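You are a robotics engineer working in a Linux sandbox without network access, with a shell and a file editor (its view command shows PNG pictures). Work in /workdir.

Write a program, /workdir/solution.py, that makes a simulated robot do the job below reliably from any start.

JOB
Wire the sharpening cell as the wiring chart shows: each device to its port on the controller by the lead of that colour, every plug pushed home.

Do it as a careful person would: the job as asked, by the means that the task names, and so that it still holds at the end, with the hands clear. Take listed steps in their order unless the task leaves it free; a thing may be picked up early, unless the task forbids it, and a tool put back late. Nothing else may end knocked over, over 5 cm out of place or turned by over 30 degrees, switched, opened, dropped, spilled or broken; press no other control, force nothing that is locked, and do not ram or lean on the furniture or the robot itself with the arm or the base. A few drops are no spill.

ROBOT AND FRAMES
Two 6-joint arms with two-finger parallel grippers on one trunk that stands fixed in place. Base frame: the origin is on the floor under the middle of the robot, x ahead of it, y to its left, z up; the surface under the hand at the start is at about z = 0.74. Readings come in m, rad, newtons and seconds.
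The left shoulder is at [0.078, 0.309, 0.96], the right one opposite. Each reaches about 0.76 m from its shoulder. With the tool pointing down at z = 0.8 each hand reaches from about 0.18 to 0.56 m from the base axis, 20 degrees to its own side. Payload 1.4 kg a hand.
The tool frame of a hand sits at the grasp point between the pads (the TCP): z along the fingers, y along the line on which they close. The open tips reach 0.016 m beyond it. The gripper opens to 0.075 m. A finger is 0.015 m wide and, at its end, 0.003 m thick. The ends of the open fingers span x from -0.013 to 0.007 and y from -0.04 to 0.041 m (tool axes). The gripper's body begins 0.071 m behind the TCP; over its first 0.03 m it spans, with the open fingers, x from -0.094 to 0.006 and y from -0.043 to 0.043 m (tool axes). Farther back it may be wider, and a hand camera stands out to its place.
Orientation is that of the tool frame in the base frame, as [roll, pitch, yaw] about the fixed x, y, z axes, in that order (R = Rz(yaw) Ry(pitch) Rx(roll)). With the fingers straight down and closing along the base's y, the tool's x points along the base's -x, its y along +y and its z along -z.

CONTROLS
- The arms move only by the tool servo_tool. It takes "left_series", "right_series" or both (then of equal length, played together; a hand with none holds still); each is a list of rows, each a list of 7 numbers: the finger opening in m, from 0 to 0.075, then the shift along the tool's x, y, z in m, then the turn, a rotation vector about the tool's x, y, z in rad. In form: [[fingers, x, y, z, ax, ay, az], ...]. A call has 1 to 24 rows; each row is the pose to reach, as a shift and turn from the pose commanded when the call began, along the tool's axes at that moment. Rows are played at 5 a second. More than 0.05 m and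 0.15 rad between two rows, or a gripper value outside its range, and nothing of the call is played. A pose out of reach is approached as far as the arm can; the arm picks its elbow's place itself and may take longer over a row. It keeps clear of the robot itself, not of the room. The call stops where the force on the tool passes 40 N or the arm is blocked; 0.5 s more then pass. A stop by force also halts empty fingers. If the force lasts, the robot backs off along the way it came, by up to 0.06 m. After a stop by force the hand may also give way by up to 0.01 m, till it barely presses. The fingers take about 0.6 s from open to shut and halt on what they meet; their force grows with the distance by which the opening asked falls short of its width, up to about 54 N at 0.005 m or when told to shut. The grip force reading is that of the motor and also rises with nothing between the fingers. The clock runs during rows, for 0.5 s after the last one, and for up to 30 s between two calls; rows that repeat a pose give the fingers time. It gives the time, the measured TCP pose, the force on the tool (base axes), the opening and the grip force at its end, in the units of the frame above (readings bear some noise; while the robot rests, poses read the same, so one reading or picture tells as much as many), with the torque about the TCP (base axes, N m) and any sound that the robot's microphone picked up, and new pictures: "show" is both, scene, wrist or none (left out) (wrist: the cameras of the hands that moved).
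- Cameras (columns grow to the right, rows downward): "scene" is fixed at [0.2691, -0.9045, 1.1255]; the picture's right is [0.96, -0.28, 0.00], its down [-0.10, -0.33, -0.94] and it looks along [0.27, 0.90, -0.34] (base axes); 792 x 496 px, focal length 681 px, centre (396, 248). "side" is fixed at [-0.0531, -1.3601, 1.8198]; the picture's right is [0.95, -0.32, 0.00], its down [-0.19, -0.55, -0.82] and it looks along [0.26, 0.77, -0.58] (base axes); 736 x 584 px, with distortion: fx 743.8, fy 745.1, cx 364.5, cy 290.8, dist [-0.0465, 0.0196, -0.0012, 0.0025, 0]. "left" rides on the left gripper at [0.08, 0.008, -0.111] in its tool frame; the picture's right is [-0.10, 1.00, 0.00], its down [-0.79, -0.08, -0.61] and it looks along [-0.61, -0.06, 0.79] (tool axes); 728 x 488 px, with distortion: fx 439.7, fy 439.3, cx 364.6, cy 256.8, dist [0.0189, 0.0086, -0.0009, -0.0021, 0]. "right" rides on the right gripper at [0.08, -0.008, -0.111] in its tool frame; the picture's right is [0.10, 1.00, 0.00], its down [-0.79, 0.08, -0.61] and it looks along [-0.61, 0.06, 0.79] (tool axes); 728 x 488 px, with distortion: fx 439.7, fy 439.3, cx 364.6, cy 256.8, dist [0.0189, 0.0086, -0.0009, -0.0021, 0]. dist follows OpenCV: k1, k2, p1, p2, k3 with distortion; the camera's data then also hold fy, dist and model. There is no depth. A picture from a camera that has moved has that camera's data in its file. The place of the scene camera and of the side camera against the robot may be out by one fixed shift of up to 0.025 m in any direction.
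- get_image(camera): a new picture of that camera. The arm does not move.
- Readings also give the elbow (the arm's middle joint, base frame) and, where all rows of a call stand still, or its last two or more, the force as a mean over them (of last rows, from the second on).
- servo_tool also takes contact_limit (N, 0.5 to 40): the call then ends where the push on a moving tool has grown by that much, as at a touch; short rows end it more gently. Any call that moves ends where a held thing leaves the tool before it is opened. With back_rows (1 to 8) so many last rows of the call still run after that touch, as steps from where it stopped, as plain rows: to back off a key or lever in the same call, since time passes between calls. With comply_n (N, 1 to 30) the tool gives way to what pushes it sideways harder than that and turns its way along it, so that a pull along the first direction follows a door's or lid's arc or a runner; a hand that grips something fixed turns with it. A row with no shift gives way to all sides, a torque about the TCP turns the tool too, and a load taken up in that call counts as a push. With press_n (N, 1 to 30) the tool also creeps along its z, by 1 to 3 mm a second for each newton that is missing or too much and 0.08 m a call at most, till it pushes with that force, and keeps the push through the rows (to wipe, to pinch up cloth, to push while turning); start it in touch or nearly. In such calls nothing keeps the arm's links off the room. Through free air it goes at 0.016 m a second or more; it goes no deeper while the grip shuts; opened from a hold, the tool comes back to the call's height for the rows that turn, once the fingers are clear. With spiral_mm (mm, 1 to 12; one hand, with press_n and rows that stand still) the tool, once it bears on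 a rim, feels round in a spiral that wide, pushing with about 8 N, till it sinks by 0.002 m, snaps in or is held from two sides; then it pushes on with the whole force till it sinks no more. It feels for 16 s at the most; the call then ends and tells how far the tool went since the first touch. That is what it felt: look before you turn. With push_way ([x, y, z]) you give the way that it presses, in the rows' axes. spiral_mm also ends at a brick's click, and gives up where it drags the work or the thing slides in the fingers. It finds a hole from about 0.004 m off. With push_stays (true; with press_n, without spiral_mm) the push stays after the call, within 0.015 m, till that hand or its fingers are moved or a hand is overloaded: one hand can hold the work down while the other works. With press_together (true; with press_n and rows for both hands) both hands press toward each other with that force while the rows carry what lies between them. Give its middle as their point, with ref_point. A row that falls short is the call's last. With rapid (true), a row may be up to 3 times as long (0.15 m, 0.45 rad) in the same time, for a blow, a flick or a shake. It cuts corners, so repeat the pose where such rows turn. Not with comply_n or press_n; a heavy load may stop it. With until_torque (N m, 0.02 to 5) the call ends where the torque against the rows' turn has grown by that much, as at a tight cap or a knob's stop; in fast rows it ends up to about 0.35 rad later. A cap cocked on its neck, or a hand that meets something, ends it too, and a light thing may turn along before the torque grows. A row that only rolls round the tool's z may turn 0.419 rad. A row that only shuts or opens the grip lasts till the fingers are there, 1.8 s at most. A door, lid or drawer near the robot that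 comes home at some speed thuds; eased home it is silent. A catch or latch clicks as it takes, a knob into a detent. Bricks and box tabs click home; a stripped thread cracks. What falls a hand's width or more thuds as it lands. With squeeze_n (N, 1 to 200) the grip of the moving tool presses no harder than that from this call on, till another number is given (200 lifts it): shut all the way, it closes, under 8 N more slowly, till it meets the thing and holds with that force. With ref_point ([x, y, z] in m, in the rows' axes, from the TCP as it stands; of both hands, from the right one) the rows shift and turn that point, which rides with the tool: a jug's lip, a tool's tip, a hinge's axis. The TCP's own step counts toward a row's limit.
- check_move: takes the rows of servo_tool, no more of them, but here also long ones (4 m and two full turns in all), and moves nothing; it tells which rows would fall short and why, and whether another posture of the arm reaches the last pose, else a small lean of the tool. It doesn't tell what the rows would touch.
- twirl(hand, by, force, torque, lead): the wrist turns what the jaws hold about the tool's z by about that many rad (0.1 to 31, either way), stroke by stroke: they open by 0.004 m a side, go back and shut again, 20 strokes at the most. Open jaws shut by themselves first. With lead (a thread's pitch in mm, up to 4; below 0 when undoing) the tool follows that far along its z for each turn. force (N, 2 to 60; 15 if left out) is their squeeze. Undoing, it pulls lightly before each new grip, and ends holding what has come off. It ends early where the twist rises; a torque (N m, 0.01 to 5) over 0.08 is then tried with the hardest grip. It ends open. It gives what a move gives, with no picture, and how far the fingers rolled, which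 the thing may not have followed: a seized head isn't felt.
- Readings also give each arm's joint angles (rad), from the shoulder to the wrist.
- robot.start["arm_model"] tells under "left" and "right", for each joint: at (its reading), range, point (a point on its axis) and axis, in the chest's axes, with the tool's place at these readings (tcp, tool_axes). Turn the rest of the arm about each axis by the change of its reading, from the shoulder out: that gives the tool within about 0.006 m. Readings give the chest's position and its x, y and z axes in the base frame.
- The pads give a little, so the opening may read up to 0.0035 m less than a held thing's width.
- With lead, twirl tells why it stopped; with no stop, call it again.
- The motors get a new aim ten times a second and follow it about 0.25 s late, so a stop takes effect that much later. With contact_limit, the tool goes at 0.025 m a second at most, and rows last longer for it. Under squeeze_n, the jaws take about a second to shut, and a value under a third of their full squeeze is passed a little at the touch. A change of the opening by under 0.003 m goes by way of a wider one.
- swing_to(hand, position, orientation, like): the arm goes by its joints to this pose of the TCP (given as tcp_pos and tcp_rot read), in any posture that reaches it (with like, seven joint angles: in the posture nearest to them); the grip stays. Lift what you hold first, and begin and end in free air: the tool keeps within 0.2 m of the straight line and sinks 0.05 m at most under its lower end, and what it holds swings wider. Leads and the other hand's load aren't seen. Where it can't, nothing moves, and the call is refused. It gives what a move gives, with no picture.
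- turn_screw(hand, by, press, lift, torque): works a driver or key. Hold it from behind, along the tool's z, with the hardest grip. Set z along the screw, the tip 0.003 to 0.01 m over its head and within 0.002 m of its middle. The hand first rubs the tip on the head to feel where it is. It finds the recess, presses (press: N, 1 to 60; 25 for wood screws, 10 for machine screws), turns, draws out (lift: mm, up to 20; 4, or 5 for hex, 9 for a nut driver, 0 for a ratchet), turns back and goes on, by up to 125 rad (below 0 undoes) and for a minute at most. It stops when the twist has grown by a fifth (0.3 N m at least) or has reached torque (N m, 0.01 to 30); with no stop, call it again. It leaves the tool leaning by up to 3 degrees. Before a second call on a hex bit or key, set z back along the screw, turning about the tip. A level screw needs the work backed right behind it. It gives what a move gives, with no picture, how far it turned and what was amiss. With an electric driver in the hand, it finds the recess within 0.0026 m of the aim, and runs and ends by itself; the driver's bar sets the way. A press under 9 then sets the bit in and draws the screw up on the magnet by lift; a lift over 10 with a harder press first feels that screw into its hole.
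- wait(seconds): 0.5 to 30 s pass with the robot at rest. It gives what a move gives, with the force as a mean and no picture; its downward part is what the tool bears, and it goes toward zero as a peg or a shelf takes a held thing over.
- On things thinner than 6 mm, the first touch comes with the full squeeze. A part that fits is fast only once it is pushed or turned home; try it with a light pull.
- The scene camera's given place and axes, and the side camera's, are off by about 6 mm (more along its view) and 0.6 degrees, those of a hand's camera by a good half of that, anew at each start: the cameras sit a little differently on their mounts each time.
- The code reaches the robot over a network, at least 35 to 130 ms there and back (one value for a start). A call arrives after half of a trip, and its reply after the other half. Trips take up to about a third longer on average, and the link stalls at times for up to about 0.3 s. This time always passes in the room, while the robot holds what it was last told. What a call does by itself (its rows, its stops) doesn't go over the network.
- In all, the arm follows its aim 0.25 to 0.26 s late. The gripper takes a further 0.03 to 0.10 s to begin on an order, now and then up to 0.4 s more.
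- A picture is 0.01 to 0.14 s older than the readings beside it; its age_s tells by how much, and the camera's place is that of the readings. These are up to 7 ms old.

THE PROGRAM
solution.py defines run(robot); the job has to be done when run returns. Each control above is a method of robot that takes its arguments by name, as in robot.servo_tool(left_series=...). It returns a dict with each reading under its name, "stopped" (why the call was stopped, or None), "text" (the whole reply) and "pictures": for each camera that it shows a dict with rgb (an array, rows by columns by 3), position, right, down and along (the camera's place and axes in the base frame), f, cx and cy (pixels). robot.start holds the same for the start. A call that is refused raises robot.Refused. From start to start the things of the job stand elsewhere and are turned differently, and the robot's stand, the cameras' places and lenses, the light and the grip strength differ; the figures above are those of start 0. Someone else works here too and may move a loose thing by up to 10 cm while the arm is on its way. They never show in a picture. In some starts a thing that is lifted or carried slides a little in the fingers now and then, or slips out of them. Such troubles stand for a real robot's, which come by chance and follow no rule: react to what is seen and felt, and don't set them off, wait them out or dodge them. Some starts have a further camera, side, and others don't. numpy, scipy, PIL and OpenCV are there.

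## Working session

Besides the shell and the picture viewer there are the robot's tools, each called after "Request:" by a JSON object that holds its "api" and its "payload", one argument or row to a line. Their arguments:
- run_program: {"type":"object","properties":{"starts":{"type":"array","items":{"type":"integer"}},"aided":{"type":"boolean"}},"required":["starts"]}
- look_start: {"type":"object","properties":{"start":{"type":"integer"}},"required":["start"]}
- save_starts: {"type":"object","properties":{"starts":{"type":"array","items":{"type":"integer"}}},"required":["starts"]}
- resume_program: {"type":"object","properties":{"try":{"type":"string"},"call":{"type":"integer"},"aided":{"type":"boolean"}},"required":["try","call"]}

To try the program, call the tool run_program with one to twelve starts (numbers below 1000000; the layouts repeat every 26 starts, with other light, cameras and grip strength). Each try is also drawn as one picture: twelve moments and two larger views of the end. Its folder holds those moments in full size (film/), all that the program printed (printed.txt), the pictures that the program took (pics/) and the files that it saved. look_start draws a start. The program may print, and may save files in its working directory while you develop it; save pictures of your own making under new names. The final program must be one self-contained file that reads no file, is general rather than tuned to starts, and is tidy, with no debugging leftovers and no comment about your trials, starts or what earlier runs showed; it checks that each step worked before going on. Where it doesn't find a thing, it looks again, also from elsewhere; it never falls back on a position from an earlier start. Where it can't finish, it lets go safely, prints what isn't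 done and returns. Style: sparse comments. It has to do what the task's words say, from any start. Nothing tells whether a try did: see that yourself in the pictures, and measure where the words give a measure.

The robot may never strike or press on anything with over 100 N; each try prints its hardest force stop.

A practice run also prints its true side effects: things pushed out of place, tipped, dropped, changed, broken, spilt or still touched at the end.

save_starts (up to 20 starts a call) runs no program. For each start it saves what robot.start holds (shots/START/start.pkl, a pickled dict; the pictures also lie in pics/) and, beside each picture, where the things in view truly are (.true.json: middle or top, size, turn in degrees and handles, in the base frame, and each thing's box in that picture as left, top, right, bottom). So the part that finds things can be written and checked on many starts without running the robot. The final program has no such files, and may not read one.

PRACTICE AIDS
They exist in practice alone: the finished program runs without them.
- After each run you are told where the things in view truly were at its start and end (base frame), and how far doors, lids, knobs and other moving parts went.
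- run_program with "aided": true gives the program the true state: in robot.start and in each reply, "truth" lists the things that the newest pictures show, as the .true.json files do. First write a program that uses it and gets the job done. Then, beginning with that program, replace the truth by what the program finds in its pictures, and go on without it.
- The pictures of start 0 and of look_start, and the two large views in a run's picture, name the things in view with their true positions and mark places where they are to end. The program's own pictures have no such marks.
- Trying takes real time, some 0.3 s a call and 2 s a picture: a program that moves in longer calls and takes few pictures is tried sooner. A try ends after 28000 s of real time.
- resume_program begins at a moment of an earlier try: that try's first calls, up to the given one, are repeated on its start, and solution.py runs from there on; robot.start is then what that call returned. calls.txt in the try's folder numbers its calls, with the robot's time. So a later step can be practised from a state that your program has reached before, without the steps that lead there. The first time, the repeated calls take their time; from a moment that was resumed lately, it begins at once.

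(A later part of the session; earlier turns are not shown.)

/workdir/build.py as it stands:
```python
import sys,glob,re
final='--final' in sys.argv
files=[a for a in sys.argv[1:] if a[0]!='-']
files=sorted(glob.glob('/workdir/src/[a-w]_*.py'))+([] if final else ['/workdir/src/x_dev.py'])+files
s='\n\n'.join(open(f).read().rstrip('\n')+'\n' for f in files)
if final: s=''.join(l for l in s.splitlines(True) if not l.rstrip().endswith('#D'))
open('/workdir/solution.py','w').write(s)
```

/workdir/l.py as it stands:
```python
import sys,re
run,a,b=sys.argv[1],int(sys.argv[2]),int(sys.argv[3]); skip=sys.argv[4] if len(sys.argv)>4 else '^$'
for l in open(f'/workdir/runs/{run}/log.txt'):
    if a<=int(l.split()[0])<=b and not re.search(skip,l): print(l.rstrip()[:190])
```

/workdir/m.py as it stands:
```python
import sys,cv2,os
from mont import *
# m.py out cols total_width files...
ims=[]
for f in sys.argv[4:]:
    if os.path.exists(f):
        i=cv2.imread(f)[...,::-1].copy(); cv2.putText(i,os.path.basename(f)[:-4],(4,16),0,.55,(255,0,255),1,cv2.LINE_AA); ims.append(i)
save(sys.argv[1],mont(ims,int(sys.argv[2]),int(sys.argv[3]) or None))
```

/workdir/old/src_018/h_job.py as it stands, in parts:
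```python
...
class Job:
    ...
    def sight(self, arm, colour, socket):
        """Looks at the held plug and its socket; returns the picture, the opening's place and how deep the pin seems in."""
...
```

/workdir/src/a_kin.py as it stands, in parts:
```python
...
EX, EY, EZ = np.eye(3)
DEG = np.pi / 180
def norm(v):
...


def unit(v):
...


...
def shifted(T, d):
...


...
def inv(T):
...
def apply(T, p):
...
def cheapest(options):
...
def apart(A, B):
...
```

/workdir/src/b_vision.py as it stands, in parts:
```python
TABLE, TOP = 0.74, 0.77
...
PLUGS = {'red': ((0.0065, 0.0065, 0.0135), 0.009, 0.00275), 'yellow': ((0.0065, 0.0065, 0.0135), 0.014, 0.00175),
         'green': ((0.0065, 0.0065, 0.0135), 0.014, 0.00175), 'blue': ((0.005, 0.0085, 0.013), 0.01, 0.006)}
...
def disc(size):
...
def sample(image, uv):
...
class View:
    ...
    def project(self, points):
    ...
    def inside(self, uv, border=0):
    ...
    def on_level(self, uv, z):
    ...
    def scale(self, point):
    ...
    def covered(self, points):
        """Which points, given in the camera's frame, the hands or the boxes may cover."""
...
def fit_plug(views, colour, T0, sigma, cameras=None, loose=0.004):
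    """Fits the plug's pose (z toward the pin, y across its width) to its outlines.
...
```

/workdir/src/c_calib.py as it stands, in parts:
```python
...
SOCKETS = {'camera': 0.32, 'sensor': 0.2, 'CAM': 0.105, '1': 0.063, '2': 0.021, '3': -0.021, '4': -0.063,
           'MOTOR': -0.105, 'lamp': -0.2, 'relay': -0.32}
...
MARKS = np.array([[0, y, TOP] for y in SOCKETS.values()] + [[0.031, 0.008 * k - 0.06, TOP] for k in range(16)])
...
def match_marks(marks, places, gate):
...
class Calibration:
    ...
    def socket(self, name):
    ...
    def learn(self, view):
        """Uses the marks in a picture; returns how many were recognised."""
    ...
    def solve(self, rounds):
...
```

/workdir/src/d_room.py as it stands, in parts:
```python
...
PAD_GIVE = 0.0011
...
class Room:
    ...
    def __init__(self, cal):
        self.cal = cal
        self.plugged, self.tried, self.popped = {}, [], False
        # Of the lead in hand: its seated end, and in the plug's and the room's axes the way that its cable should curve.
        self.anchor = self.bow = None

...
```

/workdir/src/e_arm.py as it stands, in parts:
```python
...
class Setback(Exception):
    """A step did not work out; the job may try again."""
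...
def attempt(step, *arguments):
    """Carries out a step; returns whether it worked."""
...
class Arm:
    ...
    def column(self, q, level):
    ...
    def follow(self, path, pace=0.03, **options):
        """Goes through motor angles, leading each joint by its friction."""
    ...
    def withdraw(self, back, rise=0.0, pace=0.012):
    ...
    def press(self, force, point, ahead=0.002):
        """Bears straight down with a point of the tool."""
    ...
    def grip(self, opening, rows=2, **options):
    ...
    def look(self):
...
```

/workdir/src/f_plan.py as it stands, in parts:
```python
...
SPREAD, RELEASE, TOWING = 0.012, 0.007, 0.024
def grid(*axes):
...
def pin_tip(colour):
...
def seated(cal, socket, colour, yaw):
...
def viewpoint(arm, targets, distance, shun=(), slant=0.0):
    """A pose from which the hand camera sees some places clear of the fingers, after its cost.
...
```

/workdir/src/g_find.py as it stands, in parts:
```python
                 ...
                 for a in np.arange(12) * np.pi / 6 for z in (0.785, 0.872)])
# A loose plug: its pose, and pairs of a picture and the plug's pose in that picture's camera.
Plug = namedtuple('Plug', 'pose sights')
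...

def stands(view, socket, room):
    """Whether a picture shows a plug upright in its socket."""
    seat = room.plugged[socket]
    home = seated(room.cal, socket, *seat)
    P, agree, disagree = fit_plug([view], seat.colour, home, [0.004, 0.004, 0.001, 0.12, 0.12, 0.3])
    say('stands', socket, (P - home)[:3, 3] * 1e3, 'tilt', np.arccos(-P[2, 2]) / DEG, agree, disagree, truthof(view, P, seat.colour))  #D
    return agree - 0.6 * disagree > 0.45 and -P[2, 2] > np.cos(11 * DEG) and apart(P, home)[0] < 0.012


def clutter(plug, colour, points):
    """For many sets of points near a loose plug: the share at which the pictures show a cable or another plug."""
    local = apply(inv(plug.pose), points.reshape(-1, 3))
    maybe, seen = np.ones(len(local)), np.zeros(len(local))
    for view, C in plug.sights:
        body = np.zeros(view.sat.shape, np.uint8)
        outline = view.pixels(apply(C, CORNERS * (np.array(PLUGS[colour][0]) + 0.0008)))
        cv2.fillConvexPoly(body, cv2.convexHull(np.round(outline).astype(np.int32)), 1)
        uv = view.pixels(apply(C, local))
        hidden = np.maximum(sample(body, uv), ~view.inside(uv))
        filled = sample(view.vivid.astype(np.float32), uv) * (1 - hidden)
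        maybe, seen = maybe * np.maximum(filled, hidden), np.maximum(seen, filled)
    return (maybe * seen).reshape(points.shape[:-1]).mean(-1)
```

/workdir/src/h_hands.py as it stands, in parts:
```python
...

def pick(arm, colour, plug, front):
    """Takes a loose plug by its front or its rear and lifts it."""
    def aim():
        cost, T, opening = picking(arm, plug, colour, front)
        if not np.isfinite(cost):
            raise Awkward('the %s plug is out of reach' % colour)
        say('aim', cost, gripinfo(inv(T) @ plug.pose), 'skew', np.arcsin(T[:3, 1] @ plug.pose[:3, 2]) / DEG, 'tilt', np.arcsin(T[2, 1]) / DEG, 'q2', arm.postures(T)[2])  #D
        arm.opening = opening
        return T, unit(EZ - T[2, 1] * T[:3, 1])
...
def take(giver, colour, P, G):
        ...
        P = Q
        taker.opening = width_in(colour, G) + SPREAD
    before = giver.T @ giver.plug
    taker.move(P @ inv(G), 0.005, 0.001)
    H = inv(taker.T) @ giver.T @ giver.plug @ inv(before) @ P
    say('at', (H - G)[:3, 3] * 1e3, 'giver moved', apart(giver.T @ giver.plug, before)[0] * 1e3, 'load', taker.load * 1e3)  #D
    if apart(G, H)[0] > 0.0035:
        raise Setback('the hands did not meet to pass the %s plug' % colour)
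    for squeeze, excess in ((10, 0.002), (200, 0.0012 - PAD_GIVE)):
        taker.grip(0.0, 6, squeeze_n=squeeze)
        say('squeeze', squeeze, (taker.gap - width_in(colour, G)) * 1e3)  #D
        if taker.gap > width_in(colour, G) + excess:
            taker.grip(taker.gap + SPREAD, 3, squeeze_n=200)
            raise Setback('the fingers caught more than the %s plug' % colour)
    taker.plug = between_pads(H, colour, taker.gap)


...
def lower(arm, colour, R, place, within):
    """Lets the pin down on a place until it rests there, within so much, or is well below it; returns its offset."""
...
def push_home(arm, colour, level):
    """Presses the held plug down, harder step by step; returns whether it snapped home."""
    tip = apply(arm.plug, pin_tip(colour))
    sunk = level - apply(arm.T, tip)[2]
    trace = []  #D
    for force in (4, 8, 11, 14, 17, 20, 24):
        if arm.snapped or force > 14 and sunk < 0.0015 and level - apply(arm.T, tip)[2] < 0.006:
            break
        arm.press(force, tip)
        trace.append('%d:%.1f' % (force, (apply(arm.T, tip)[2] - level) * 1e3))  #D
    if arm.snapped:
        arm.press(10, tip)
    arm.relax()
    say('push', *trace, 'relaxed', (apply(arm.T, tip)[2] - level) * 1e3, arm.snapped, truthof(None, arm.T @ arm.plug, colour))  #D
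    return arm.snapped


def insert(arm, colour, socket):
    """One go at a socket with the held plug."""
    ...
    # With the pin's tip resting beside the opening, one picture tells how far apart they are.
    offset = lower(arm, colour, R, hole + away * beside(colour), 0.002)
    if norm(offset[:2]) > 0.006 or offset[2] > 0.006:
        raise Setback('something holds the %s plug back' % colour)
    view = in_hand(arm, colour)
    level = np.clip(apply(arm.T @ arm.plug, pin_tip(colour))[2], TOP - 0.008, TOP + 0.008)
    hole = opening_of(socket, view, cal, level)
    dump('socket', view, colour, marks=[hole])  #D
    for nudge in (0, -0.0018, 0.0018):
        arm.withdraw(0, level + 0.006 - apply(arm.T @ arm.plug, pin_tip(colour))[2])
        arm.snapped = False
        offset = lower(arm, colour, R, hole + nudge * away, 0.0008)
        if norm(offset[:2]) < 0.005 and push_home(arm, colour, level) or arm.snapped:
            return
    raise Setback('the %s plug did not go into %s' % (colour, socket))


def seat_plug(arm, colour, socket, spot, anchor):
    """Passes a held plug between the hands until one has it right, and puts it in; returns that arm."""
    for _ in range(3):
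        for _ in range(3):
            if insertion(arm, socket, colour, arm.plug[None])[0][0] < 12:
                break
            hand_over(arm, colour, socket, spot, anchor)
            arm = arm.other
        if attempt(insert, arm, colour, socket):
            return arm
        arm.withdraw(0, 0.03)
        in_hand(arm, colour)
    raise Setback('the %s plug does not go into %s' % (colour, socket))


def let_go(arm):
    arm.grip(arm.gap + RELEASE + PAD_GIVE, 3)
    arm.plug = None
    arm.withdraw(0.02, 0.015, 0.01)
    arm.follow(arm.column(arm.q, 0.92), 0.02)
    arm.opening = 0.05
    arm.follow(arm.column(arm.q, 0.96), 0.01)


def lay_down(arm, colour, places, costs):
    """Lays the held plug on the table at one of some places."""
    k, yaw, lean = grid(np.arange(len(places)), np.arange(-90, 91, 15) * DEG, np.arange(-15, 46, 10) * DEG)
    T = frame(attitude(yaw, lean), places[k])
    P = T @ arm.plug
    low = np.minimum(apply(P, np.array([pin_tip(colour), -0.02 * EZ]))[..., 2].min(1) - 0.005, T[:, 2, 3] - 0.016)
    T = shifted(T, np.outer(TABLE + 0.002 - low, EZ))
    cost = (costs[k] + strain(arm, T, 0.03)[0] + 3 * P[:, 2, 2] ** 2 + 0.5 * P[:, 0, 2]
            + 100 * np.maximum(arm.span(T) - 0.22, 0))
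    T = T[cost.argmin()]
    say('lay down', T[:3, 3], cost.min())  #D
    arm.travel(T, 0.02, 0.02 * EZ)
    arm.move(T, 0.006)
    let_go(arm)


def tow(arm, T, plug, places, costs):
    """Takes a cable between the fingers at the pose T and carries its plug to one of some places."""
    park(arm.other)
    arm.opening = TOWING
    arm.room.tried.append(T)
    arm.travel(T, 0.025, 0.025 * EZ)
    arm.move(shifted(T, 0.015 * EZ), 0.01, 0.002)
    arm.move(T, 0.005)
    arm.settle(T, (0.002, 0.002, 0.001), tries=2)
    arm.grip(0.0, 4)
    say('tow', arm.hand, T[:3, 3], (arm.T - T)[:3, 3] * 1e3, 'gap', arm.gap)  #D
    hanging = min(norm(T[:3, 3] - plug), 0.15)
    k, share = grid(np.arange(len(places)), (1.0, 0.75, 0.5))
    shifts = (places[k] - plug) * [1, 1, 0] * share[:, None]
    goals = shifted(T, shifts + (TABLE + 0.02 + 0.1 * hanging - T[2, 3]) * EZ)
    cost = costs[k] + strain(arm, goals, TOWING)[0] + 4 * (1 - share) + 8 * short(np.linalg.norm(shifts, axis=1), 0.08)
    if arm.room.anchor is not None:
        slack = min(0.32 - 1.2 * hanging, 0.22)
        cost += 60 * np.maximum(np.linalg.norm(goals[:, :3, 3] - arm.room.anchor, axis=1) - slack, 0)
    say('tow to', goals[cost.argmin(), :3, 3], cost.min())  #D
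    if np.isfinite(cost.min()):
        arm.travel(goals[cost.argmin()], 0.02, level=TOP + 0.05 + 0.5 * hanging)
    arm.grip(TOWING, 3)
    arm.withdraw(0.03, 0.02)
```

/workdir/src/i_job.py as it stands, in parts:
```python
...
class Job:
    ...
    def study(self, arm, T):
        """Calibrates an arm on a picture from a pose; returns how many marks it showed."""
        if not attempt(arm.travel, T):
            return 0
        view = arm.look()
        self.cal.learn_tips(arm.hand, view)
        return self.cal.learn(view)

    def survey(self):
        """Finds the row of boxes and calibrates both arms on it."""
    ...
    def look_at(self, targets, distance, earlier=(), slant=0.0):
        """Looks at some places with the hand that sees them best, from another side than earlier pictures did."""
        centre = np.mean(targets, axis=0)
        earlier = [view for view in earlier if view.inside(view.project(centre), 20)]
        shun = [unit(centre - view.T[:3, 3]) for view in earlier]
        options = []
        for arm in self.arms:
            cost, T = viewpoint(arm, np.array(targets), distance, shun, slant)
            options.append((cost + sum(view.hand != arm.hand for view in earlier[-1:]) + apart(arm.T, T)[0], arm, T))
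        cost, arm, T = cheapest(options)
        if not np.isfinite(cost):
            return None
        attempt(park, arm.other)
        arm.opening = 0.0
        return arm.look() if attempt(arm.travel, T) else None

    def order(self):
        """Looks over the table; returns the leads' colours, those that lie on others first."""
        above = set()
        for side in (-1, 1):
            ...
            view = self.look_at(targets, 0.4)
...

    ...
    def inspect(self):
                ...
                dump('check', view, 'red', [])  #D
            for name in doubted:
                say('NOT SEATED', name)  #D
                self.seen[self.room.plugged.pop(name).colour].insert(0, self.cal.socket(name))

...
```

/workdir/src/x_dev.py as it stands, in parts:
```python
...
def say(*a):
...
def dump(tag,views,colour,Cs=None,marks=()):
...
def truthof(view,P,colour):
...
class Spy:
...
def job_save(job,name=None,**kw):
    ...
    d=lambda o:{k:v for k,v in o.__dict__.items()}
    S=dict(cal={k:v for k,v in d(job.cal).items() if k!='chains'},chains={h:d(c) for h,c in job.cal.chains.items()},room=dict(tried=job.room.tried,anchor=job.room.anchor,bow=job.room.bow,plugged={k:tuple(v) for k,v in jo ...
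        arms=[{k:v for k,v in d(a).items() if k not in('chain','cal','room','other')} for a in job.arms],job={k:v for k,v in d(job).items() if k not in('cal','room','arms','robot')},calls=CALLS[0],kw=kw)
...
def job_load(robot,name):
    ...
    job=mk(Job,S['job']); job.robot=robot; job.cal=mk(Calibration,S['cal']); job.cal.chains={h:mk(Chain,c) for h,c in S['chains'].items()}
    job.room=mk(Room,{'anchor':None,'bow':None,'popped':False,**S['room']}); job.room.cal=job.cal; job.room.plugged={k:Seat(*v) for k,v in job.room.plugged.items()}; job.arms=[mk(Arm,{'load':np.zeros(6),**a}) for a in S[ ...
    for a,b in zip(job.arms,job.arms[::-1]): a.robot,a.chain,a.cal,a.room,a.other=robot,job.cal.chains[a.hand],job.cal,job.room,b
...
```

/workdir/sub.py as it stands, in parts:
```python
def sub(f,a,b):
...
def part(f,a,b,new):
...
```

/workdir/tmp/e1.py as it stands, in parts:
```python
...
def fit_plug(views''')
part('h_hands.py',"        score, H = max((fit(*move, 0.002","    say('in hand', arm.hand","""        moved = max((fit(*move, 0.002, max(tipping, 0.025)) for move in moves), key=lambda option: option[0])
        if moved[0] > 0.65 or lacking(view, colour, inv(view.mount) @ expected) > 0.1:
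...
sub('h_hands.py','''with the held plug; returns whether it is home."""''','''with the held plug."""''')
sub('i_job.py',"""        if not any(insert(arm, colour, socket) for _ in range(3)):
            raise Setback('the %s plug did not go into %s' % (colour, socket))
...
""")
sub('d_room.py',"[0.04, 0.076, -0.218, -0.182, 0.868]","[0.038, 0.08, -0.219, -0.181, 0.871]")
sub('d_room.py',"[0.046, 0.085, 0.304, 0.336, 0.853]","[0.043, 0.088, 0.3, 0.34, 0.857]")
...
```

```bash
cd /workdir && grep -h "squeeze" runs/034_start*/log.txt | awk '{ if($3==10) {a=$4; printf "\n%s", a} else printf "/%s", $4}' | sort -n | tr '\n' ' '; echo; grep " insert red MOTOR" runs/034_start20/log.txt; ls runs/034_start22 | grep 'd02[4-9]' | tr '\n' ' '; ls runs/034_start20 | grep 'd0[56][7890-4]'| tr '\n' ' '; python3 m.py tmp/m.png 4 1400 runs/034_start22/d0249_hand.jpg runs/034_start22/d0254_take.jpg runs/034_start22/d0258_take.jpg runs/034_start20/d0592_socket.jpg
```

```text
-13.00/-13.00 -1.735e-15/-0.40 -1.735e-15/-0.70 -1.735e-15/-0.70 -1.735e-15/-0.70 -1.735e-15/-0.80 -1.735e-15/-1.10 -0.90/-0.70 -0.90/-0.90 -0.90/-1.40 -0.90/-1.40 -0.80/-0.70 -0.80/-1.10 -0.80/-1.10 -0.80/-1.20 -0.80/-1.30 -0.80/-1.40 -0.70/-0.70 -0.70/-0.80 -0.70/-0.90 -0.70/-1.00 -0.70/-1.00 -0.70/-1.10 -0.70/-1.10 -0.70/-1.20 -0.60/-0.70 -0.60/-0.70 -0.60/-1.00 -0.60/-1.00 -0.60/-1.10 -0.60/-1.10 -0.60/-1.10 -0.60/-1.20 -0.60/-1.20 -0.60/-1.20 -0.60/-1.20 -0.60/-1.20 -0.50/-0.60 -0.50/-0.70 -0.50/-0.70 -0.50/-0.80 -0.50/-0.80 -0.50/-0.80 -0.50/-0.80 -0.50/-0.80 -0.50/-0.80 -0.50/-0.90 -0.50/-0.90 -0.50/-0.90 -0.50/-1.00 -0.50/-1.00 -0.50/-1.00 -0.50/-1.00 -0.50/-1.00 -0.50/-1.10 -0.50/-1.10 -0.50/-1.10 -0.50/-1.20 -0.50/-1.20 -0.50/-1.20 -0.50/-1.30 -0.50/-1.30 -0.50/-1.40 -0.40/-0.50 -0.40/-0.60 -0.40/-0.70 -0.40/-0.80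 -0.40/-0.80 -0.40/-0.80 -0.40/-0.80 -0.40/-0.80 -0.40/-0.80 -0.40/-0.80 -0.40/-0.90 -0.40/-0.90 -0.40/-0.90 -0.40/-0.90 -0.40/-0.90 -0.40/-1.00 -0.40/-1.00 -0.40/-1.00 -0.40/-1.00 -0.40/-1.00 -0.40/-1.00 -0.40/-1.00 -0.40/-1.00 -0.40/-1.10 -0.30/-0.80 -0.30/-0.90 -0.30/-0.90 -0.30/-0.90 -0.30/-0.90 -0.30/-1.00 -0.30/-1.00 -0.30/-1.00 -0.30/-1.10 -0.30/-1.10 -0.30/-1.10 -0.30/-1.10 -0.30/-1.20 -0.30/-1.20 -0.30/-1.20 -0.30/-1.20 -0.20/-0.60 -0.20/-0.70 -0.20/-0.70 -0.20/-0.70 -0.20/-0.70 -0.20/-0.70 -0.20/-0.80 -0.20/-0.80 -0.20/-0.90 -0.20/-0.90 -0.20/-1.00 -0.20/-1.10 -0.20/-1.10 -0.20/-1.10 -0.20/-1.10 -0.20/-1.20 -0.1/-0.90 -0.1/-1.00 -0.10/-0.50 -0.10/-0.70 -0.10/-0.80 -0.10/-0.90 -0.10/-1.00 -0.10/-1.10  0/-1.10 0.20/-0.60 0.20/-1.00 0.30/-0.60 1.80/-0.80 1.90/-0.80 1.90/0.60 2.00/1.60 4.10 4.60 
 581 insert red MOTOR left 0.12 q2 1.39
d0240_low.jpg d0246_hand.jpg d0249_hand.jpg d0254_take.jpg d0258_take.jpg d0286_find.jpg d0288_find.jpg d0291_hover.jpg d0296_low.jpg d0544_find.jpg d0546_find.jpg d0548_hover.jpg d0581_hand.jpg d0584_hand.jpg d0592_hand.jpg d0592_socket.jpg d0645_find.jpg d0648_find.jpg d0671_take.jpg d0679_hand.jpg d0683_hand.jpg d0687_take.jpg d0690_take.jpg 
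```

View /workdir/tmp/m.png

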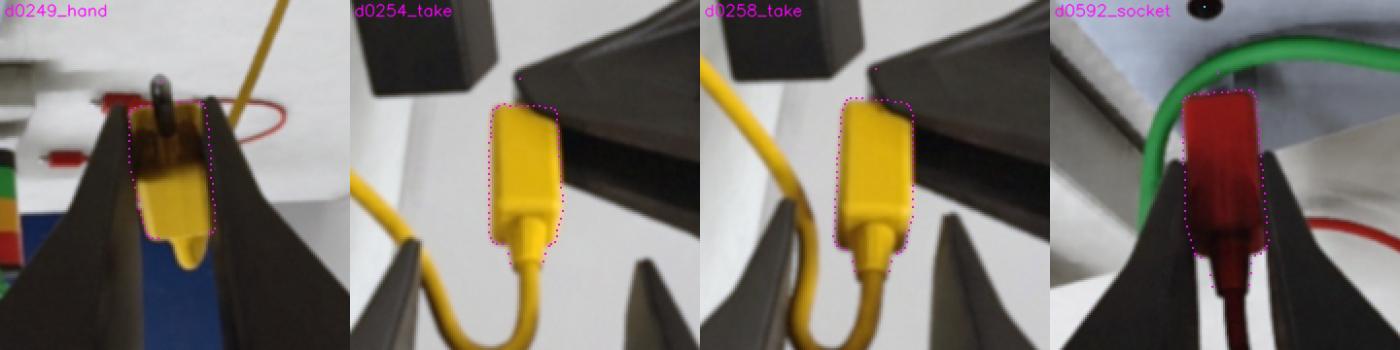

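```bash
cd /workdir && python3 l.py 034_start21 420 650 'settle|option|fit|in hand|take|meet|squeeze| at |find' | sed 's/load (0.000 0.000 0.000 0.000 0.000 0.000)//' | cut -c1-170; python3 l.py 034_start15 975 1090 'settle|option|fit|in hand|take|meet|squeeze| at |find' | sed 's/load (0.000 0.000 0.000 0.000 0.000 0.000)//' | cut -c1-170; python3 m.py tmp/m.png 6 1500 $(ls runs/034_start21/d0[4-7]*_socket.jpg) $(ls runs/034_start15/d1*_socket.jpg)
```

```text
 427 lower -0.6,-0.4,3.2 -0.2,0.3,1.5 -0.7,1.2,1.1 0.4,2.4,1.1 0.6,1.9,0.6 1.2,2.2,1.0 0.2,2.2,0.7 1.1,1.5,0.7  TRUE (-1.8 -2.1 0.6) tilt 1 yaw -179
 428 hole True 8 (9.3 2.3)
 441 lower 0.1,0.3,3.5 -0.4,0.8,2.5 -0.3,1.1,2.4 -0.6,0.9,1.4 -0.1,1.3,1.2 0.0,1.2,1.1 0.2,1.2,1.0 0.2,1.3,1.0 0.2,1.2,1.0 0.3,1.2,1.0 0.3,1.2,1.0  
 447 push 4:-0.2 8:-1.7 11:-2.8 14:-3.9 relaxed 1.64 False TRUE (-2.1 0.1 2.2) tilt 3 yaw -180.0
 464 lower 0.0,0.1,4.0 -0.5,0.3,3.4 -1.1,0.3,1.6 -0.1,5.1,3.0 0.4,1.7,0.7 -0.4,0.9,0.2 0.4,1.0,0.2 0.5,1.0,0.0 0.7,1.1,0.3 0.8,0.8,-0.0 0.8,0.9,-0.0 0.8,0.9,-0.0 0.8,0.9,
 470 push 4:-0.3 8:-1.8 11:-2.6 14:-3.9 relaxed 1.00 False TRUE (-0.1 -1.9 1.6) tilt 3 yaw -178.0
 491 lower -0.5,-0.9,4.4 0.4,-0.4,3.3 0.1,0.2,1.7 -0.7,0.5,0.7 -2.0,1.9,0.5 -0.9,1.5,0.4 0.3,0.9,0.2 0.3,0.9,0.0 0.9,1.2,0.6 0.5,1.1,-0.1 0.7,0.9,-0.1 0.7,0.9,-0.1 0.7,1.
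 497 push 4:-0.2 8:-1.6 11:-2.8 14:-3.6 relaxed 1.53 False TRUE (0.1 -2.1 2.1) tilt 3 yaw -180.0
 497 ATTEMPT failed the blue plug did not go into CAM
 499 insert blue CAM right 4.74 q2 1.25
 501 hole True 11 (5.7 5.5)
 509 lower 0.0,-0.1,5.6 0.7,-0.6,4.1 -0.3,-0.0,2.5 -0.1,-0.1,1.5 -3.8,2.8,0.3 1.0,0.5,0.3 0.8,0.7,-0.0 0.9,0.7,-0.0  TRUE (-1.9 -2.5 -0.0) tilt 1 ya
 510 hole True 8 (7.1 0.3)
 519 lower 0.3,-0.2,2.9 0.1,0.0,2.2 0.2,0.3,2.2 -0.1,0.0,1.2 -0.2,0.2,1.0 0.0,0.0,0.7 0.1,0.3,0.6  TRUE (-1.0 -2.2 0.6) tilt 1 yaw 179.0
 525 push 4:-0.0 8:-1.7 11:-2.7 14:-3.7 relaxed 1.21 False TRUE (-0.6 -3.3 1.2) tilt 2 yaw 179.0
 541 lower -0.1,-0.1,2.5 0.7,-0.7,0.9 0.5,-0.1,0.5 1.0,0.2,0.4 0.9,0.3,0.3 1.4,0.2,0.5 -1.5,3.3,2.0 -0.1,1.7,0.2 0.7,1.5,0.3 0.9,1.4,0.2 1.0,1.4,0.3 1.0,1.4,0.3 load (0.0
 547 push 4:-0.2 8:-1.6 11:-2.8 14:-4.0 relaxed 1.24 False TRUE (-0.5 -2.8 1.3) tilt 1 yaw -179.0
 560 lower 0.1,-0.1,5.3 1.6,-2.0,3.5 0.4,-0.7,1.6 -0.6,6.1,4.1 -0.1,1.9,0.3 0.8,1.4,0.3 1.1,1.6,0.5 1.0,1.6,0.2 1.0,1.5,0.2 1.1,1.5,0.2 1.1,1.5,0.2 1.1,1.6,0.2 load (0.00
 566 push 4:-0.2 8:-1.5 11:-2.8 14:-3.7 relaxed 1.52 False TRUE (-1.0 -2.8 1.6) tilt 1 yaw -179.0
 566 ATTEMPT failed the blue plug did not go into CAM
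 568 insert blue CAM right 7.60 q2 1.25
 570 hole True 11 (3.0 4.6)
 579 lower -0.8,-1.1,2.8 1.6,-0.2,2.3 1.0,0.4,0.6 -1.7,2.6,1.2 -0.4,1.7,0.1 0.1,1.2,-0.3 1.0,1.0,0.1 -1.4,3.1,0.9 0.5,1.6,0.1 load (0.000 0.000 -0.012 0.000 0.000 0.000) 
 580 hole True 8 (8.0 -0.7)
 595 lower -0.3,-0.2,3.6 2.3,-1.5,2.1 1.2,-1.1,0.4 1.3,-0.9,0.1 0.8,3.7,1.5 1.4,1.5,-0.1 2.1,1.4,0.1 2.0,1.5,0.0 0.7,1.7,0.6 0.9,1.0,-0.1 load (0.0 0.0 -1.1 0.0 0.0 0.0) 
 601 push 4:-0.6 8:-2.1 11:-3.1 14:-4.3 relaxed 0.80 False TRUE (-0.4 -2.6 0.8) tilt 4 yaw -179.0
 618 lower -0.1,-0.2,4.8 0.2,-0.2,3.6 -0.3,0.3,1.6 -0.7,3.2,1.6 1.7,1.3,0.3 1.8,1.9,0.4 -0.0,2.9,2.3 0.7,1.3,-0.5 1.7,0.8,-0.1 1.7,1.2,-0.3 1.5,1.0,-0.6 1.7,1.0,-0.4 1.7,
 624 push 4:-0.7 8:-2.3 11:-3.3 14:-4.7 relaxed 0.70 False TRUE (-2.0 -1.9 0.7) tilt 2 yaw -179.0
 641 lower -0.3,-0.4,3.7 0.2,-0.5,2.0 0.2,1.7,2.8 -1.6,2.2,0.0 -0.7,1.6,-0.2 -0.3,1.7,-0.0 0.5,1.5,-0.4 0.5,1.5,-0.4 0.5,1.5,-0.4 0.5,1.6,-0.4 0.8,1.4,-0.3 load (0.0 0.0 
 647 push 4:-0.6 8:-1.8 11:-3.0 14:-4.2 relaxed 0.72 False TRUE (-1.7 -2.8 0.7) tilt 1 yaw -179.0
 647 ATTEMPT failed the blue plug did not go into CAM
 649 SETBACK blue the blue plug does not go into CAM
 649 lay down (0.546 0.088 0.786) 4.06
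 980 lower 1.4,0.7,4.7 -1.5,-0.6,2.3 -0.5,0.6,0.5 1.5,-0.3,-1.0 1.4,0.3,-1.2 1.6,0.2,-1.3 1.9,0.1,-1.4  TRUE (-3.5 -0.3 -1.4) tilt 2 yaw -180.0
 981 hole True 1 (4.9 -1.7)
 995 lower -0.1,0.1,4.1 0.9,0.1,3.9 1.8,0.6,2.4 2.6,0.8,2.0 0.3,0.3,-0.4 0.5,0.2,-0.8 0.5,-0.0,-0.9 1.0,-0.2,-0.8 0.8,-0.2,-0.9 1.2,-0.3,-0.9 0.9,-0.5,-0.7 1.8,-0.8,-0.7 
1001 push 4:-1.0 8:-1.8 11:-2.4 14:-2.7 relaxed -0.54 False TRUE (-4.2 -0.1 -1.7) tilt 2 yaw -179.0
1016 lower -0.3,0.1,3.5 -0.4,0.5,1.3 1.6,0.2,-0.0 1.6,0.1,-0.4 1.3,-0.0,-0.9 1.1,-0.1,-0.7 1.7,0.1,-0.7 1.8,0.2,-0.9 2.1,-0.0,-1.0 2.0,-0.1,-0.7 1.9,-0.1,-0.9 2.6,-0.9,-0
1022 push 4:-1.2 8:-2.1 11:-2.5 14:-2.9 relaxed -0.49 False TRUE (-3.9 -1.1 -1.6) tilt 2 yaw -179.0
1043 lower 0.2,0.4,4.0 0.0,-0.3,2.5 2.4,0.8,1.5 1.0,-0.4,0.1 0.8,0.0,-0.2 1.0,-0.0,-0.3 1.5,-0.1,-0.5 1.6,-0.1,-0.6 1.2,-0.3,-0.5 1.4,-0.3,-0.5 1.3,-0.5,-0.6 1.6,-0.3,-0.
1049 push 4:-0.8 8:-1.7 11:-2.3 14:-2.7 relaxed -0.40 False TRUE (-3.2 -0.3 -1.5) tilt 2 yaw -179.0
1049 ATTEMPT failed the blue plug did not go into camera
1051 insert blue camera left 6.52 q2 2.16
1055 hole False 0 (0.000 0.000)
1062 lower -0.4,-1.7,4.5 -0.7,-0.2,2.0 0.1,-0.6,-0.3 0.3,-0.0,-1.5 -0.1,0.1,-1.8 0.4,-0.7,-1.7 0.9,-0.0,-2.0 load (0.000 0.000 0.000 0.000 0.000 0.314) TRUE (-3.0 -3.8 -2
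1063 hole True 1 (-5.0 -4.6)
1081 lower -0.3,-0.2,4.1 0.1,0.2,3.1 -0.6,0.0,0.5 0.4,-0.1,-0.0 0.0,-0.2,-0.5 -0.0,-0.4,-0.6 -0.5,-0.6,-1.0 -0.3,-0.9,-1.8 -0.7,-0.9,-1.8 -0.2,-1.1,-2.0 -0.5,-1.2,-2.3 -0
1084    ! servo_tool None {'heard': 'snap'}
1087 push 4:-5.0 8:-5.9 11:-9.9 relaxed -8.27 True TRUE (-3.2 -2.8 -0.8) tilt 2 yaw 0.0
1087 DONE blue camera
```

View /workdir/tmp/m.png

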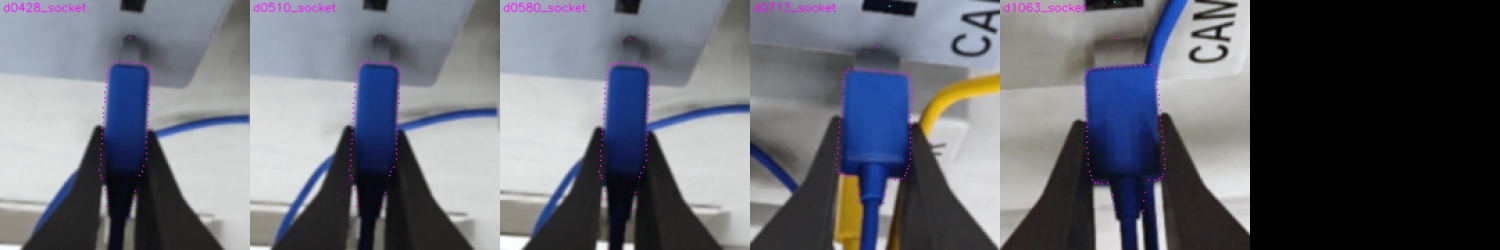

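```bash
cd /workdir && for s in 17 19 20 21 24; do echo == $s; grep " stands " runs/034_start$s/log.txt | tail -9 | cut -c1-110; done; python3 l.py 034_start21 700 760 'settle|option|fit|in hand|take|meet|squeeze| at |find|lower' | cut -c1-150; python3 m.py tmp/m.png 2 1456 $(ls runs/034_start20/*_check.jpg | sed -n 2p) $(ls runs/034_start21/*_check.jpg | sed -n 2p)
```

```text
== 17
 892 stands camera (2.3 -0.3 0.2) tilt 1.65 0.87 0 TRUE (8.8 -0.6 -0.8) tilt 0 yaw 180.0
 892 stands sensor (2.6 -0.6 0.2) tilt 0.77 0.75 0 TRUE (9.1 -0.9 -0.3) tilt 1 yaw -111.0
 894 stands CAM (1.4 0.8 0.4) tilt 1.73 0.87 0.02899 TRUE (7.9 0.4 -0.6) tilt 1 yaw -2.0
 894 stands 2 (2.2 0.4 0.3) tilt 4.58 0.87 0.02941 TRUE (8.7 0.0 -1.2) tilt 1 yaw -20.0
 894 stands 3 (3.2 0.4 0.3) tilt 4.15 0.89 0 TRUE (9.6 0.0 -1.2) tilt 0 yaw -46.0
 894 stands MOTOR (2.0 -0.6 0.2) tilt 3.64 0.85 0 TRUE (8.6 -1.0 0.2) tilt 1 yaw -41.0
 898 stands lamp (1.2 0.3 0.2) tilt 2.56 0.83 0 TRUE (7.9 -0.1 -0.3) tilt 1 yaw -88.0
 898 stands relay (2.4 -1.3 0.2) tilt 2.65 0.85 0 TRUE (9.1 -1.7 0.2) tilt 0 yaw -90.0
== 19
 721 stands camera (-1.0 -1.8 -0.1) tilt 1.04 0.83 0 TRUE (-8.0 1.2 -2.1) tilt 3 yaw -180.0
 721 stands sensor (-0.909 -0.803 -0.068) tilt 0.52 0.82 0 TRUE (-8.9 1.2 -0.6) tilt 1 yaw -13.0
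 723 stands CAM (0.695 0.481 0.318) tilt 2.24 0.93 0.01449 TRUE (-7.1 2.5 -0.7) tilt 1 yaw -180.0
 723 stands 2 (1.1 1.1 0.2) tilt 2.26 0.70 0.01449 TRUE (-6.8 3.1 -0.3) tilt 0 yaw -141.0
 723 stands 3 (1.9 0.7 0.2) tilt 3.04 0.84 0 TRUE (-6.0 2.7 -0.3) tilt 1 yaw -122.0
 723 stands MOTOR (1.1 -0.1 0.1) tilt 3.03 0.84 0 TRUE (-5.6 1.9 0.1) tilt 3 yaw -100.0
 726 stands lamp (1.2 1.4 0.1) tilt 1.88 0.62 0 TRUE (-6.8 3.3 -0.4) tilt 0 yaw 90.0
 726 stands relay (1.9 -0.4 0.2) tilt 1.60 0.62 0.21 TRUE (-5.0 1.6 0.2) tilt 3 yaw 89.0
== 20
 738 stands camera (-0.288 0.123 0.010) tilt 1.26 0.80 0.03333 TRUE (-9.7 -3.3 -1.0) tilt 1 yaw 0.0
 738 stands sensor (-0.755 0.627 -0.051) tilt 3.47 0.75 0.07463 TRUE (-10.3 -2.8 -0.5) tilt 0 yaw 1.0
 740 stands CAM (1.8 1.2 0.5) tilt 1.00 0.83 0.08696 TRUE (-7.6 -2.3 -0.5) tilt 0 yaw -178.0
 740 stands 2 (2.0 0.6 0.2) tilt 2.99 0.65 0 TRUE (-7.4 -3.0 -0.3) tilt 0 yaw -11.0
 740 stands 3 (1.9 0.4 0.2) tilt 2.65 0.80 0 TRUE (-7.5 -3.1 -0.3) tilt 1 yaw -39.0
 740 stands MOTOR (6.6 -2.8 0.7) tilt 2.93 1.00 0 TRUE (-2.7 -5.4 -3.3) tilt 1 yaw -20.0
 743 stands lamp (1.5 1.4 0.1) tilt 1.59 0.74 0 TRUE (-8.0 -2.2 -0.4) tilt 1 yaw -30.0
 743 stands relay (2.3 0.0 0.2) tilt 2.29 0.83 0 TRUE (-7.2 -3.5 0.2) tilt 0 yaw -180.0
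== 21
1037 stands camera (0.397 -0.300 0.108) tilt 5.32 0.77 0.13 TRUE (0.5 -5.4 -0.9) tilt 2 yaw 180.0
1037 stands sensor (-0.701 0.249 -0.063) tilt 1.91 0.82 0 TRUE (0.4 -4.9 -0.6) tilt 1 yaw 81.0
1039 stands CAM (2.1 3.4 0.5) tilt 6.63 0.93 0 TRUE (3.4 -3.7 -1.5) tilt 6 yaw 180.0
1039 stands 2 (0.960 0.689 0.145) tilt 2.22 0.71 0 TRUE (2.2 -4.4 -0.4) tilt 1 yaw -49.0
1039 stands 3 (1.5 0.8 0.1) tilt 1.87 0.75 0 TRUE (2.7 -4.4 -0.4) tilt 0 yaw -46.0
1039 stands MOTOR (1.4 -0.1 0.1) tilt 4.00 0.84 0 TRUE (2.7 -5.3 0.1) tilt 0 yaw -9.0
1042 stands lamp (1.5 1.4 0.1) tilt 0.79 0.82 0 TRUE (2.6 -3.8 -0.4) tilt 0 yaw 91.0
1042 stands relay (1.8 0.1 0.2) tilt 1.24 0.82 0 TRUE (3.9 -5.1 0.2) tilt 2 yaw -90.0
== 24
 214 stands 3 (0.000 0.000 0.000) tilt 0 0 0.82 TRUE (-26.0 228.9 34.5) tilt 86 yaw 167.0
1110 stands camera (0.674 -0.288 0.189) tilt 3.13 0.88 0.06667 TRUE (-1.0 -2.8 -0.8) tilt 2 yaw 1.0
1110 stands sensor (-0.932 0.064 -0.036) tilt 3.95 0.82 0 TRUE (-1.7 -2.4 -0.5) tilt 0 yaw 1.0
1112 stands CAM (1.3 1.1 0.3) tilt 2.30 0.86 0.01449 TRUE (0.8 -1.4 -0.7) tilt 1 yaw -178.0
1112 stands 2 (0.878 0.972 0.157) tilt 2.67 0.79 0 TRUE (0.2 -1.6 -0.3) tilt 0 yaw -20.0
1112 stands 3 (5.1 0.4 0.5) tilt 2.23 0.72 0.14 TRUE (4.5 -2.2 -4.0) tilt 1 yaw 8.0
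1112 stands MOTOR (2.1 0.4 0.1) tilt 3.37 0.84 0 TRUE (1.6 -2.1 0.1) tilt 1 yaw -102.0
1115 stands lamp (-2.2 1.1 -0.1) tilt 2.18 0.82 0 TRUE (-2.8 -1.5 -0.6) tilt 1 yaw 91.0
1115 stands relay (-1.1 -0.0 -0.1) tilt 1.64 0.82 0 TRUE (-1.7 -2.5 -0.1) tilt 0 yaw 90.0
 702 hole True 1 (0.3 1.6)
 713 hole True 1 (3.6 5.2)
 735 push 4:-0.3 8:-1.7 11:-2.8 14:-3.6 relaxed 1.09 False TRUE (-0.0 -4.6 2.1) tilt 7 yaw -179.0
 755    ! servo_tool None {'heard': 'snap'}
 758 push 4:-2.7 8:-5.8 11:-10.8 relaxed -7.19 True TRUE (-0.6 -3.8 2.9) tilt 6 yaw -180.0
 758 DONE blue CAM (1.000 0.004 0.025)
```

View /workdir/tmp/m.png

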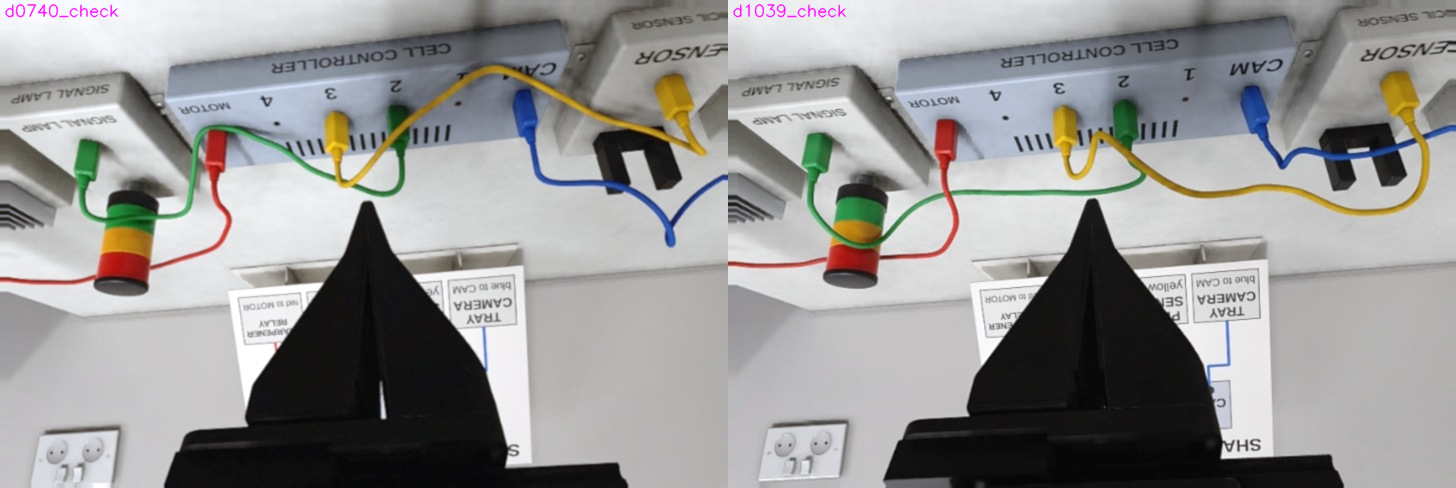

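```bash
cd /workdir && sed -n 70,195p src/c_calib.py | grep -n "def \|\"\"\"" ; cat > tmp/e3.py <<'EOF'
import sys; sys.path.insert(0,'/workdir')
from sub import *
sub('h_hands.py',"((10, 0.002), (200, 0.0012 - PAD_GIVE))","((10, 0.001), (200, 0.0003))")
# release
part('h_hands.py',"def let_go","def lay_down",'''def let_go(arm):
    """Opens the fingers and draws them up out of the cable's way."""
    arm.grip(max(arm.gap + RELEASE + PAD_GIVE, 0.016), 3)
    arm.plug = None
    arm.withdraw(0.02, 0.015, 0.01)
    arm.follow(arm.column(arm.q, 0.92), 0.02)
    arm.opening = 0.05
    arm.follow(arm.column(arm.q, 0.96), 0.01)


''')
sub('h_hands.py',"""    arm.grip(TOWING, 3)
    arm.withdraw(0.03, 0.02)
""","""    let_go(arm)
""")
part('i_job.py',"        options = []\n        for arm in self.arms:\n            cost, T = viewpoint","    def order",'''        for _ in range(3):
            options = []
            for arm in self.arms:
                cost, T = viewpoint(arm, np.array(targets), distance, shun, slant)
                options.append((cost + sum(view.hand != arm.hand for view in earlier[-1:]) + apart(arm.T, T)[0], arm, T))
            cost, arm, T = cheapest(options)
            if not np.isfinite(cost):
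                break
            attempt(park, arm.other)
            if attempt(arm.travel, T):
                fold(arm)
                return arm.look()
            shun.append(unit(centre - apply(T, self.cal.mounts[arm.hand][:3, 3])))
        return None

''')
sub('h_hands.py',"def pick(arm",'''def fold(arm):
    """Shuts the empty fingers, which then hide less; they open again if they meet something."""
    if arm.opening > 0:
        arm.grip(0.0, 3)
        if arm.gap > 0.0008:
            say('FOLD caught', arm.gap)  #D
            arm.grip(0.05, 3)


def pick(arm''')
# search
part('h_hands.py',"    for nudge in (0, -0.0018","    raise Setback('the %s plug did not go into","""    spots = np.c_[tuple(grid(np.arange(-6, 7) * 0.0005, np.arange(-6, 7) * 0.0005, 0))]
    chance, drift = np.exp(-((spots ** 2).sum(1) - 0.3 * (spots @ away) ** 2) / 0.002 ** 2), np.zeros(3)
    for _ in range(4):
        aim = spots[chance.argmax()] - drift
        arm.withdraw(0, level + 0.006 - apply(arm.T @ arm.plug, pin_tip(colour))[2])
        arm.snapped = False
        offset = lower(arm, colour, R, hole + aim, 0.0008) * [1, 1, 0]
        say('landed', (aim + offset) * 1e3, 'away', away)  #D
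        if norm(offset) < 0.005 and push_home(arm, colour, level) or arm.snapped:
            return
        chance *= 1 - 0.9 * np.exp(-((spots - aim - offset) ** 2).sum(1) / 0.0015 ** 2)
        drift = np.clip(0.6 * offset, -0.002, 0.002)
""")
sub('h_hands.py',"""        arm.press(force, tip)
        trace""","""        if arm.press(force, tip):
            break
        trace""")
sub('h_hands.py',"(4, 8, 11, 14, 17, 20, 24)","(4, 8, 11, 14, 17, 20)")
# labels
part('g_find.py',"def stands","def clutter",'''def lettering(view, hole):
    """The print on a box in front of a socket, as if seen from above, and the share of it that is in sight."""
    points = LABEL.reshape(-1, 3) + hole
    uv = view.project(points)
    coloured = sample(cv2.dilate(view.vivid.astype(np.float32), disc(7)), uv) > 0
    plain = view.inside(uv) & ~coloured & ~view.covered(apply(inv(view.T), points + 0.002 * EZ))
    grey = sample(view.grey, uv).reshape(LABEL.shape[:2])
    ink = 1 - grey / cv2.morphologyEx(grey, cv2.MORPH_CLOSE, disc(13))
    return (ink * plain.reshape(ink.shape)).astype(np.float32), plain.mean()


def note_labels(view, room):
    """Keeps the sharpest picture of the print by each open socket."""
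    marks = view.marks()
    for i, j in match_marks(marks, apply(room.cal.row, MARKS[:len(SOCKETS)]), 0.004):
        name, hole = list(SOCKETS)[i], view.on_level(marks[j, :2], TOP)
        ink, seen = lettering(view, hole)
        worth = view.scale(hole) * seen ** 4 * -unit(hole - view.T[:3, 3])[2]
        if worth > room.labels.get(name, (0.3 * view.scale(hole),))[0]:
            room.labels[name] = worth, ink[LABEL_RIM:-LABEL_RIM, LABEL_RIM:-LABEL_RIM]


def by_label(view, socket, room):
    """Where a picture has a socket, by the print in front of it; None if that is not made out."""
    if socket not in room.labels:
        return None
    hole = room.cal.socket(socket)
    match = cv2.matchTemplate(lettering(view, hole)[0], room.labels[socket][1], cv2.TM_CCOEFF_NORMED)
    at = np.array(np.unravel_index(match.argmax(), match.shape))
    say('  label', socket, match.max(), (at - LABEL_RIM) * LABEL_STEP * 1e3)  #D
    return hole + np.r_[(at - LABEL_RIM) * LABEL_STEP, 0] if match.max() > 0.5 else None


def stands(view, socket, room):
    """Whether a picture shows a plug upright in its socket and down on the box."""
    seat, hole = room.plugged[socket], by_label(view, socket, room)
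    most = 0.0015 if hole is not None else 0.003
    hole = room.cal.socket(socket) if hole is None else hole
    home = shifted(seated(room.cal, socket, *seat), hole - room.cal.socket(socket))
    P, agree, disagree = fit_plug([view], seat.colour, home, [0.004, 0.004, 0.001, 0.12, 0.12, 0.3])
    ray = unit(apply(P, EZ * PLUGS[seat.colour][0][2]) - view.T[:3, 3])
    height, _, miss = np.linalg.solve(np.c_[EZ, -ray, unit(np.cross(EZ, ray))], view.T[:3, 3] - hole)
    say('stands', socket, 'height', height * 1e3, 'miss', miss * 1e3, 'slant', np.arccos(-ray[2]) / DEG, 'tilt', np.arccos(-P[2, 2]) / DEG, agree, disagree, truthof(view, P, seat.colour))  #D
    return agree - 0.6 * disagree > 0.45 and -P[2, 2] > np.cos(11 * DEG) and abs(miss) < 0.004 and -0.005 < height < most


''')
sub('g_find.py',"# A loose plug:","""LABEL_STEP, LABEL_RIM = 0.0003, 20
LABEL = np.c_[tuple(grid(np.arange(-120, -6) * LABEL_STEP, np.arange(-120, 120) * LABEL_STEP, 0))].reshape(114, 240, 3)
# A loose plug:""")
sub('d_room.py',"self.plugged, self.tried, self.popped = {}, [], False","self.plugged, self.labels, self.tried, self.popped = {}, {}, [], False")
sub('x_dev.py',"'popped':False,","'popped':False,'labels':{},")
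sub('x_dev.py',"room=dict(tried","room=dict(labels=job.room.labels,tried")
sub('i_job.py',"""        return self.cal.learn(view)
""","""        count = self.cal.learn(view)
        if count:
            note_labels(view, self.room)
        dump('survey', view, 'red', [])  #D
        return count
""")
sub('i_job.py',"""            for name in doubted:
                say('NOT""","""            for name in doubted if views else ():
                say('NOT""")
EOF
python3 tmp/e3.py && cat > tmp/y_survey.py <<'EOF'
def run(robot):
    robot=Spy(robot); job=Job(robot); job.survey(); job_save(job,'survey.pkl'); print({k:round(v[0]) for k,v in job.room.labels.items()})
EOF
python3 build.py tmp/y_survey.py && python3 lint.py | grep -v "in top"
```

```text
3:    def row(self):
6:    def socket(self, name):
9:    def terms(self, hand, q, way=0.0):
14:    def error(self, hand, terms):
17:    def foot(self, hand):
22:    def tool(self, hand, q, way=0.0):
25:    def mount(self, hand):
28:    def joints(self, hand, T):
29:        """Motor angles that truly put the tool at T."""
36:    def locate(self, view):
41:    def learn(self, view):
42:        """Uses the marks in a picture; returns how many were recognised."""
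64:    def learn_tips(self, hand, view):
65:        """Places the camera on the hand by the open fingers' tips, which stay dark while the ground changes."""
80:    def residual(P, seen):
81:        """Image residual of points in the camera frame, with its slopes by the points and by the mount."""
88:    def solve(self, rounds):
unused LOG
unused job_load
unused NUM
```

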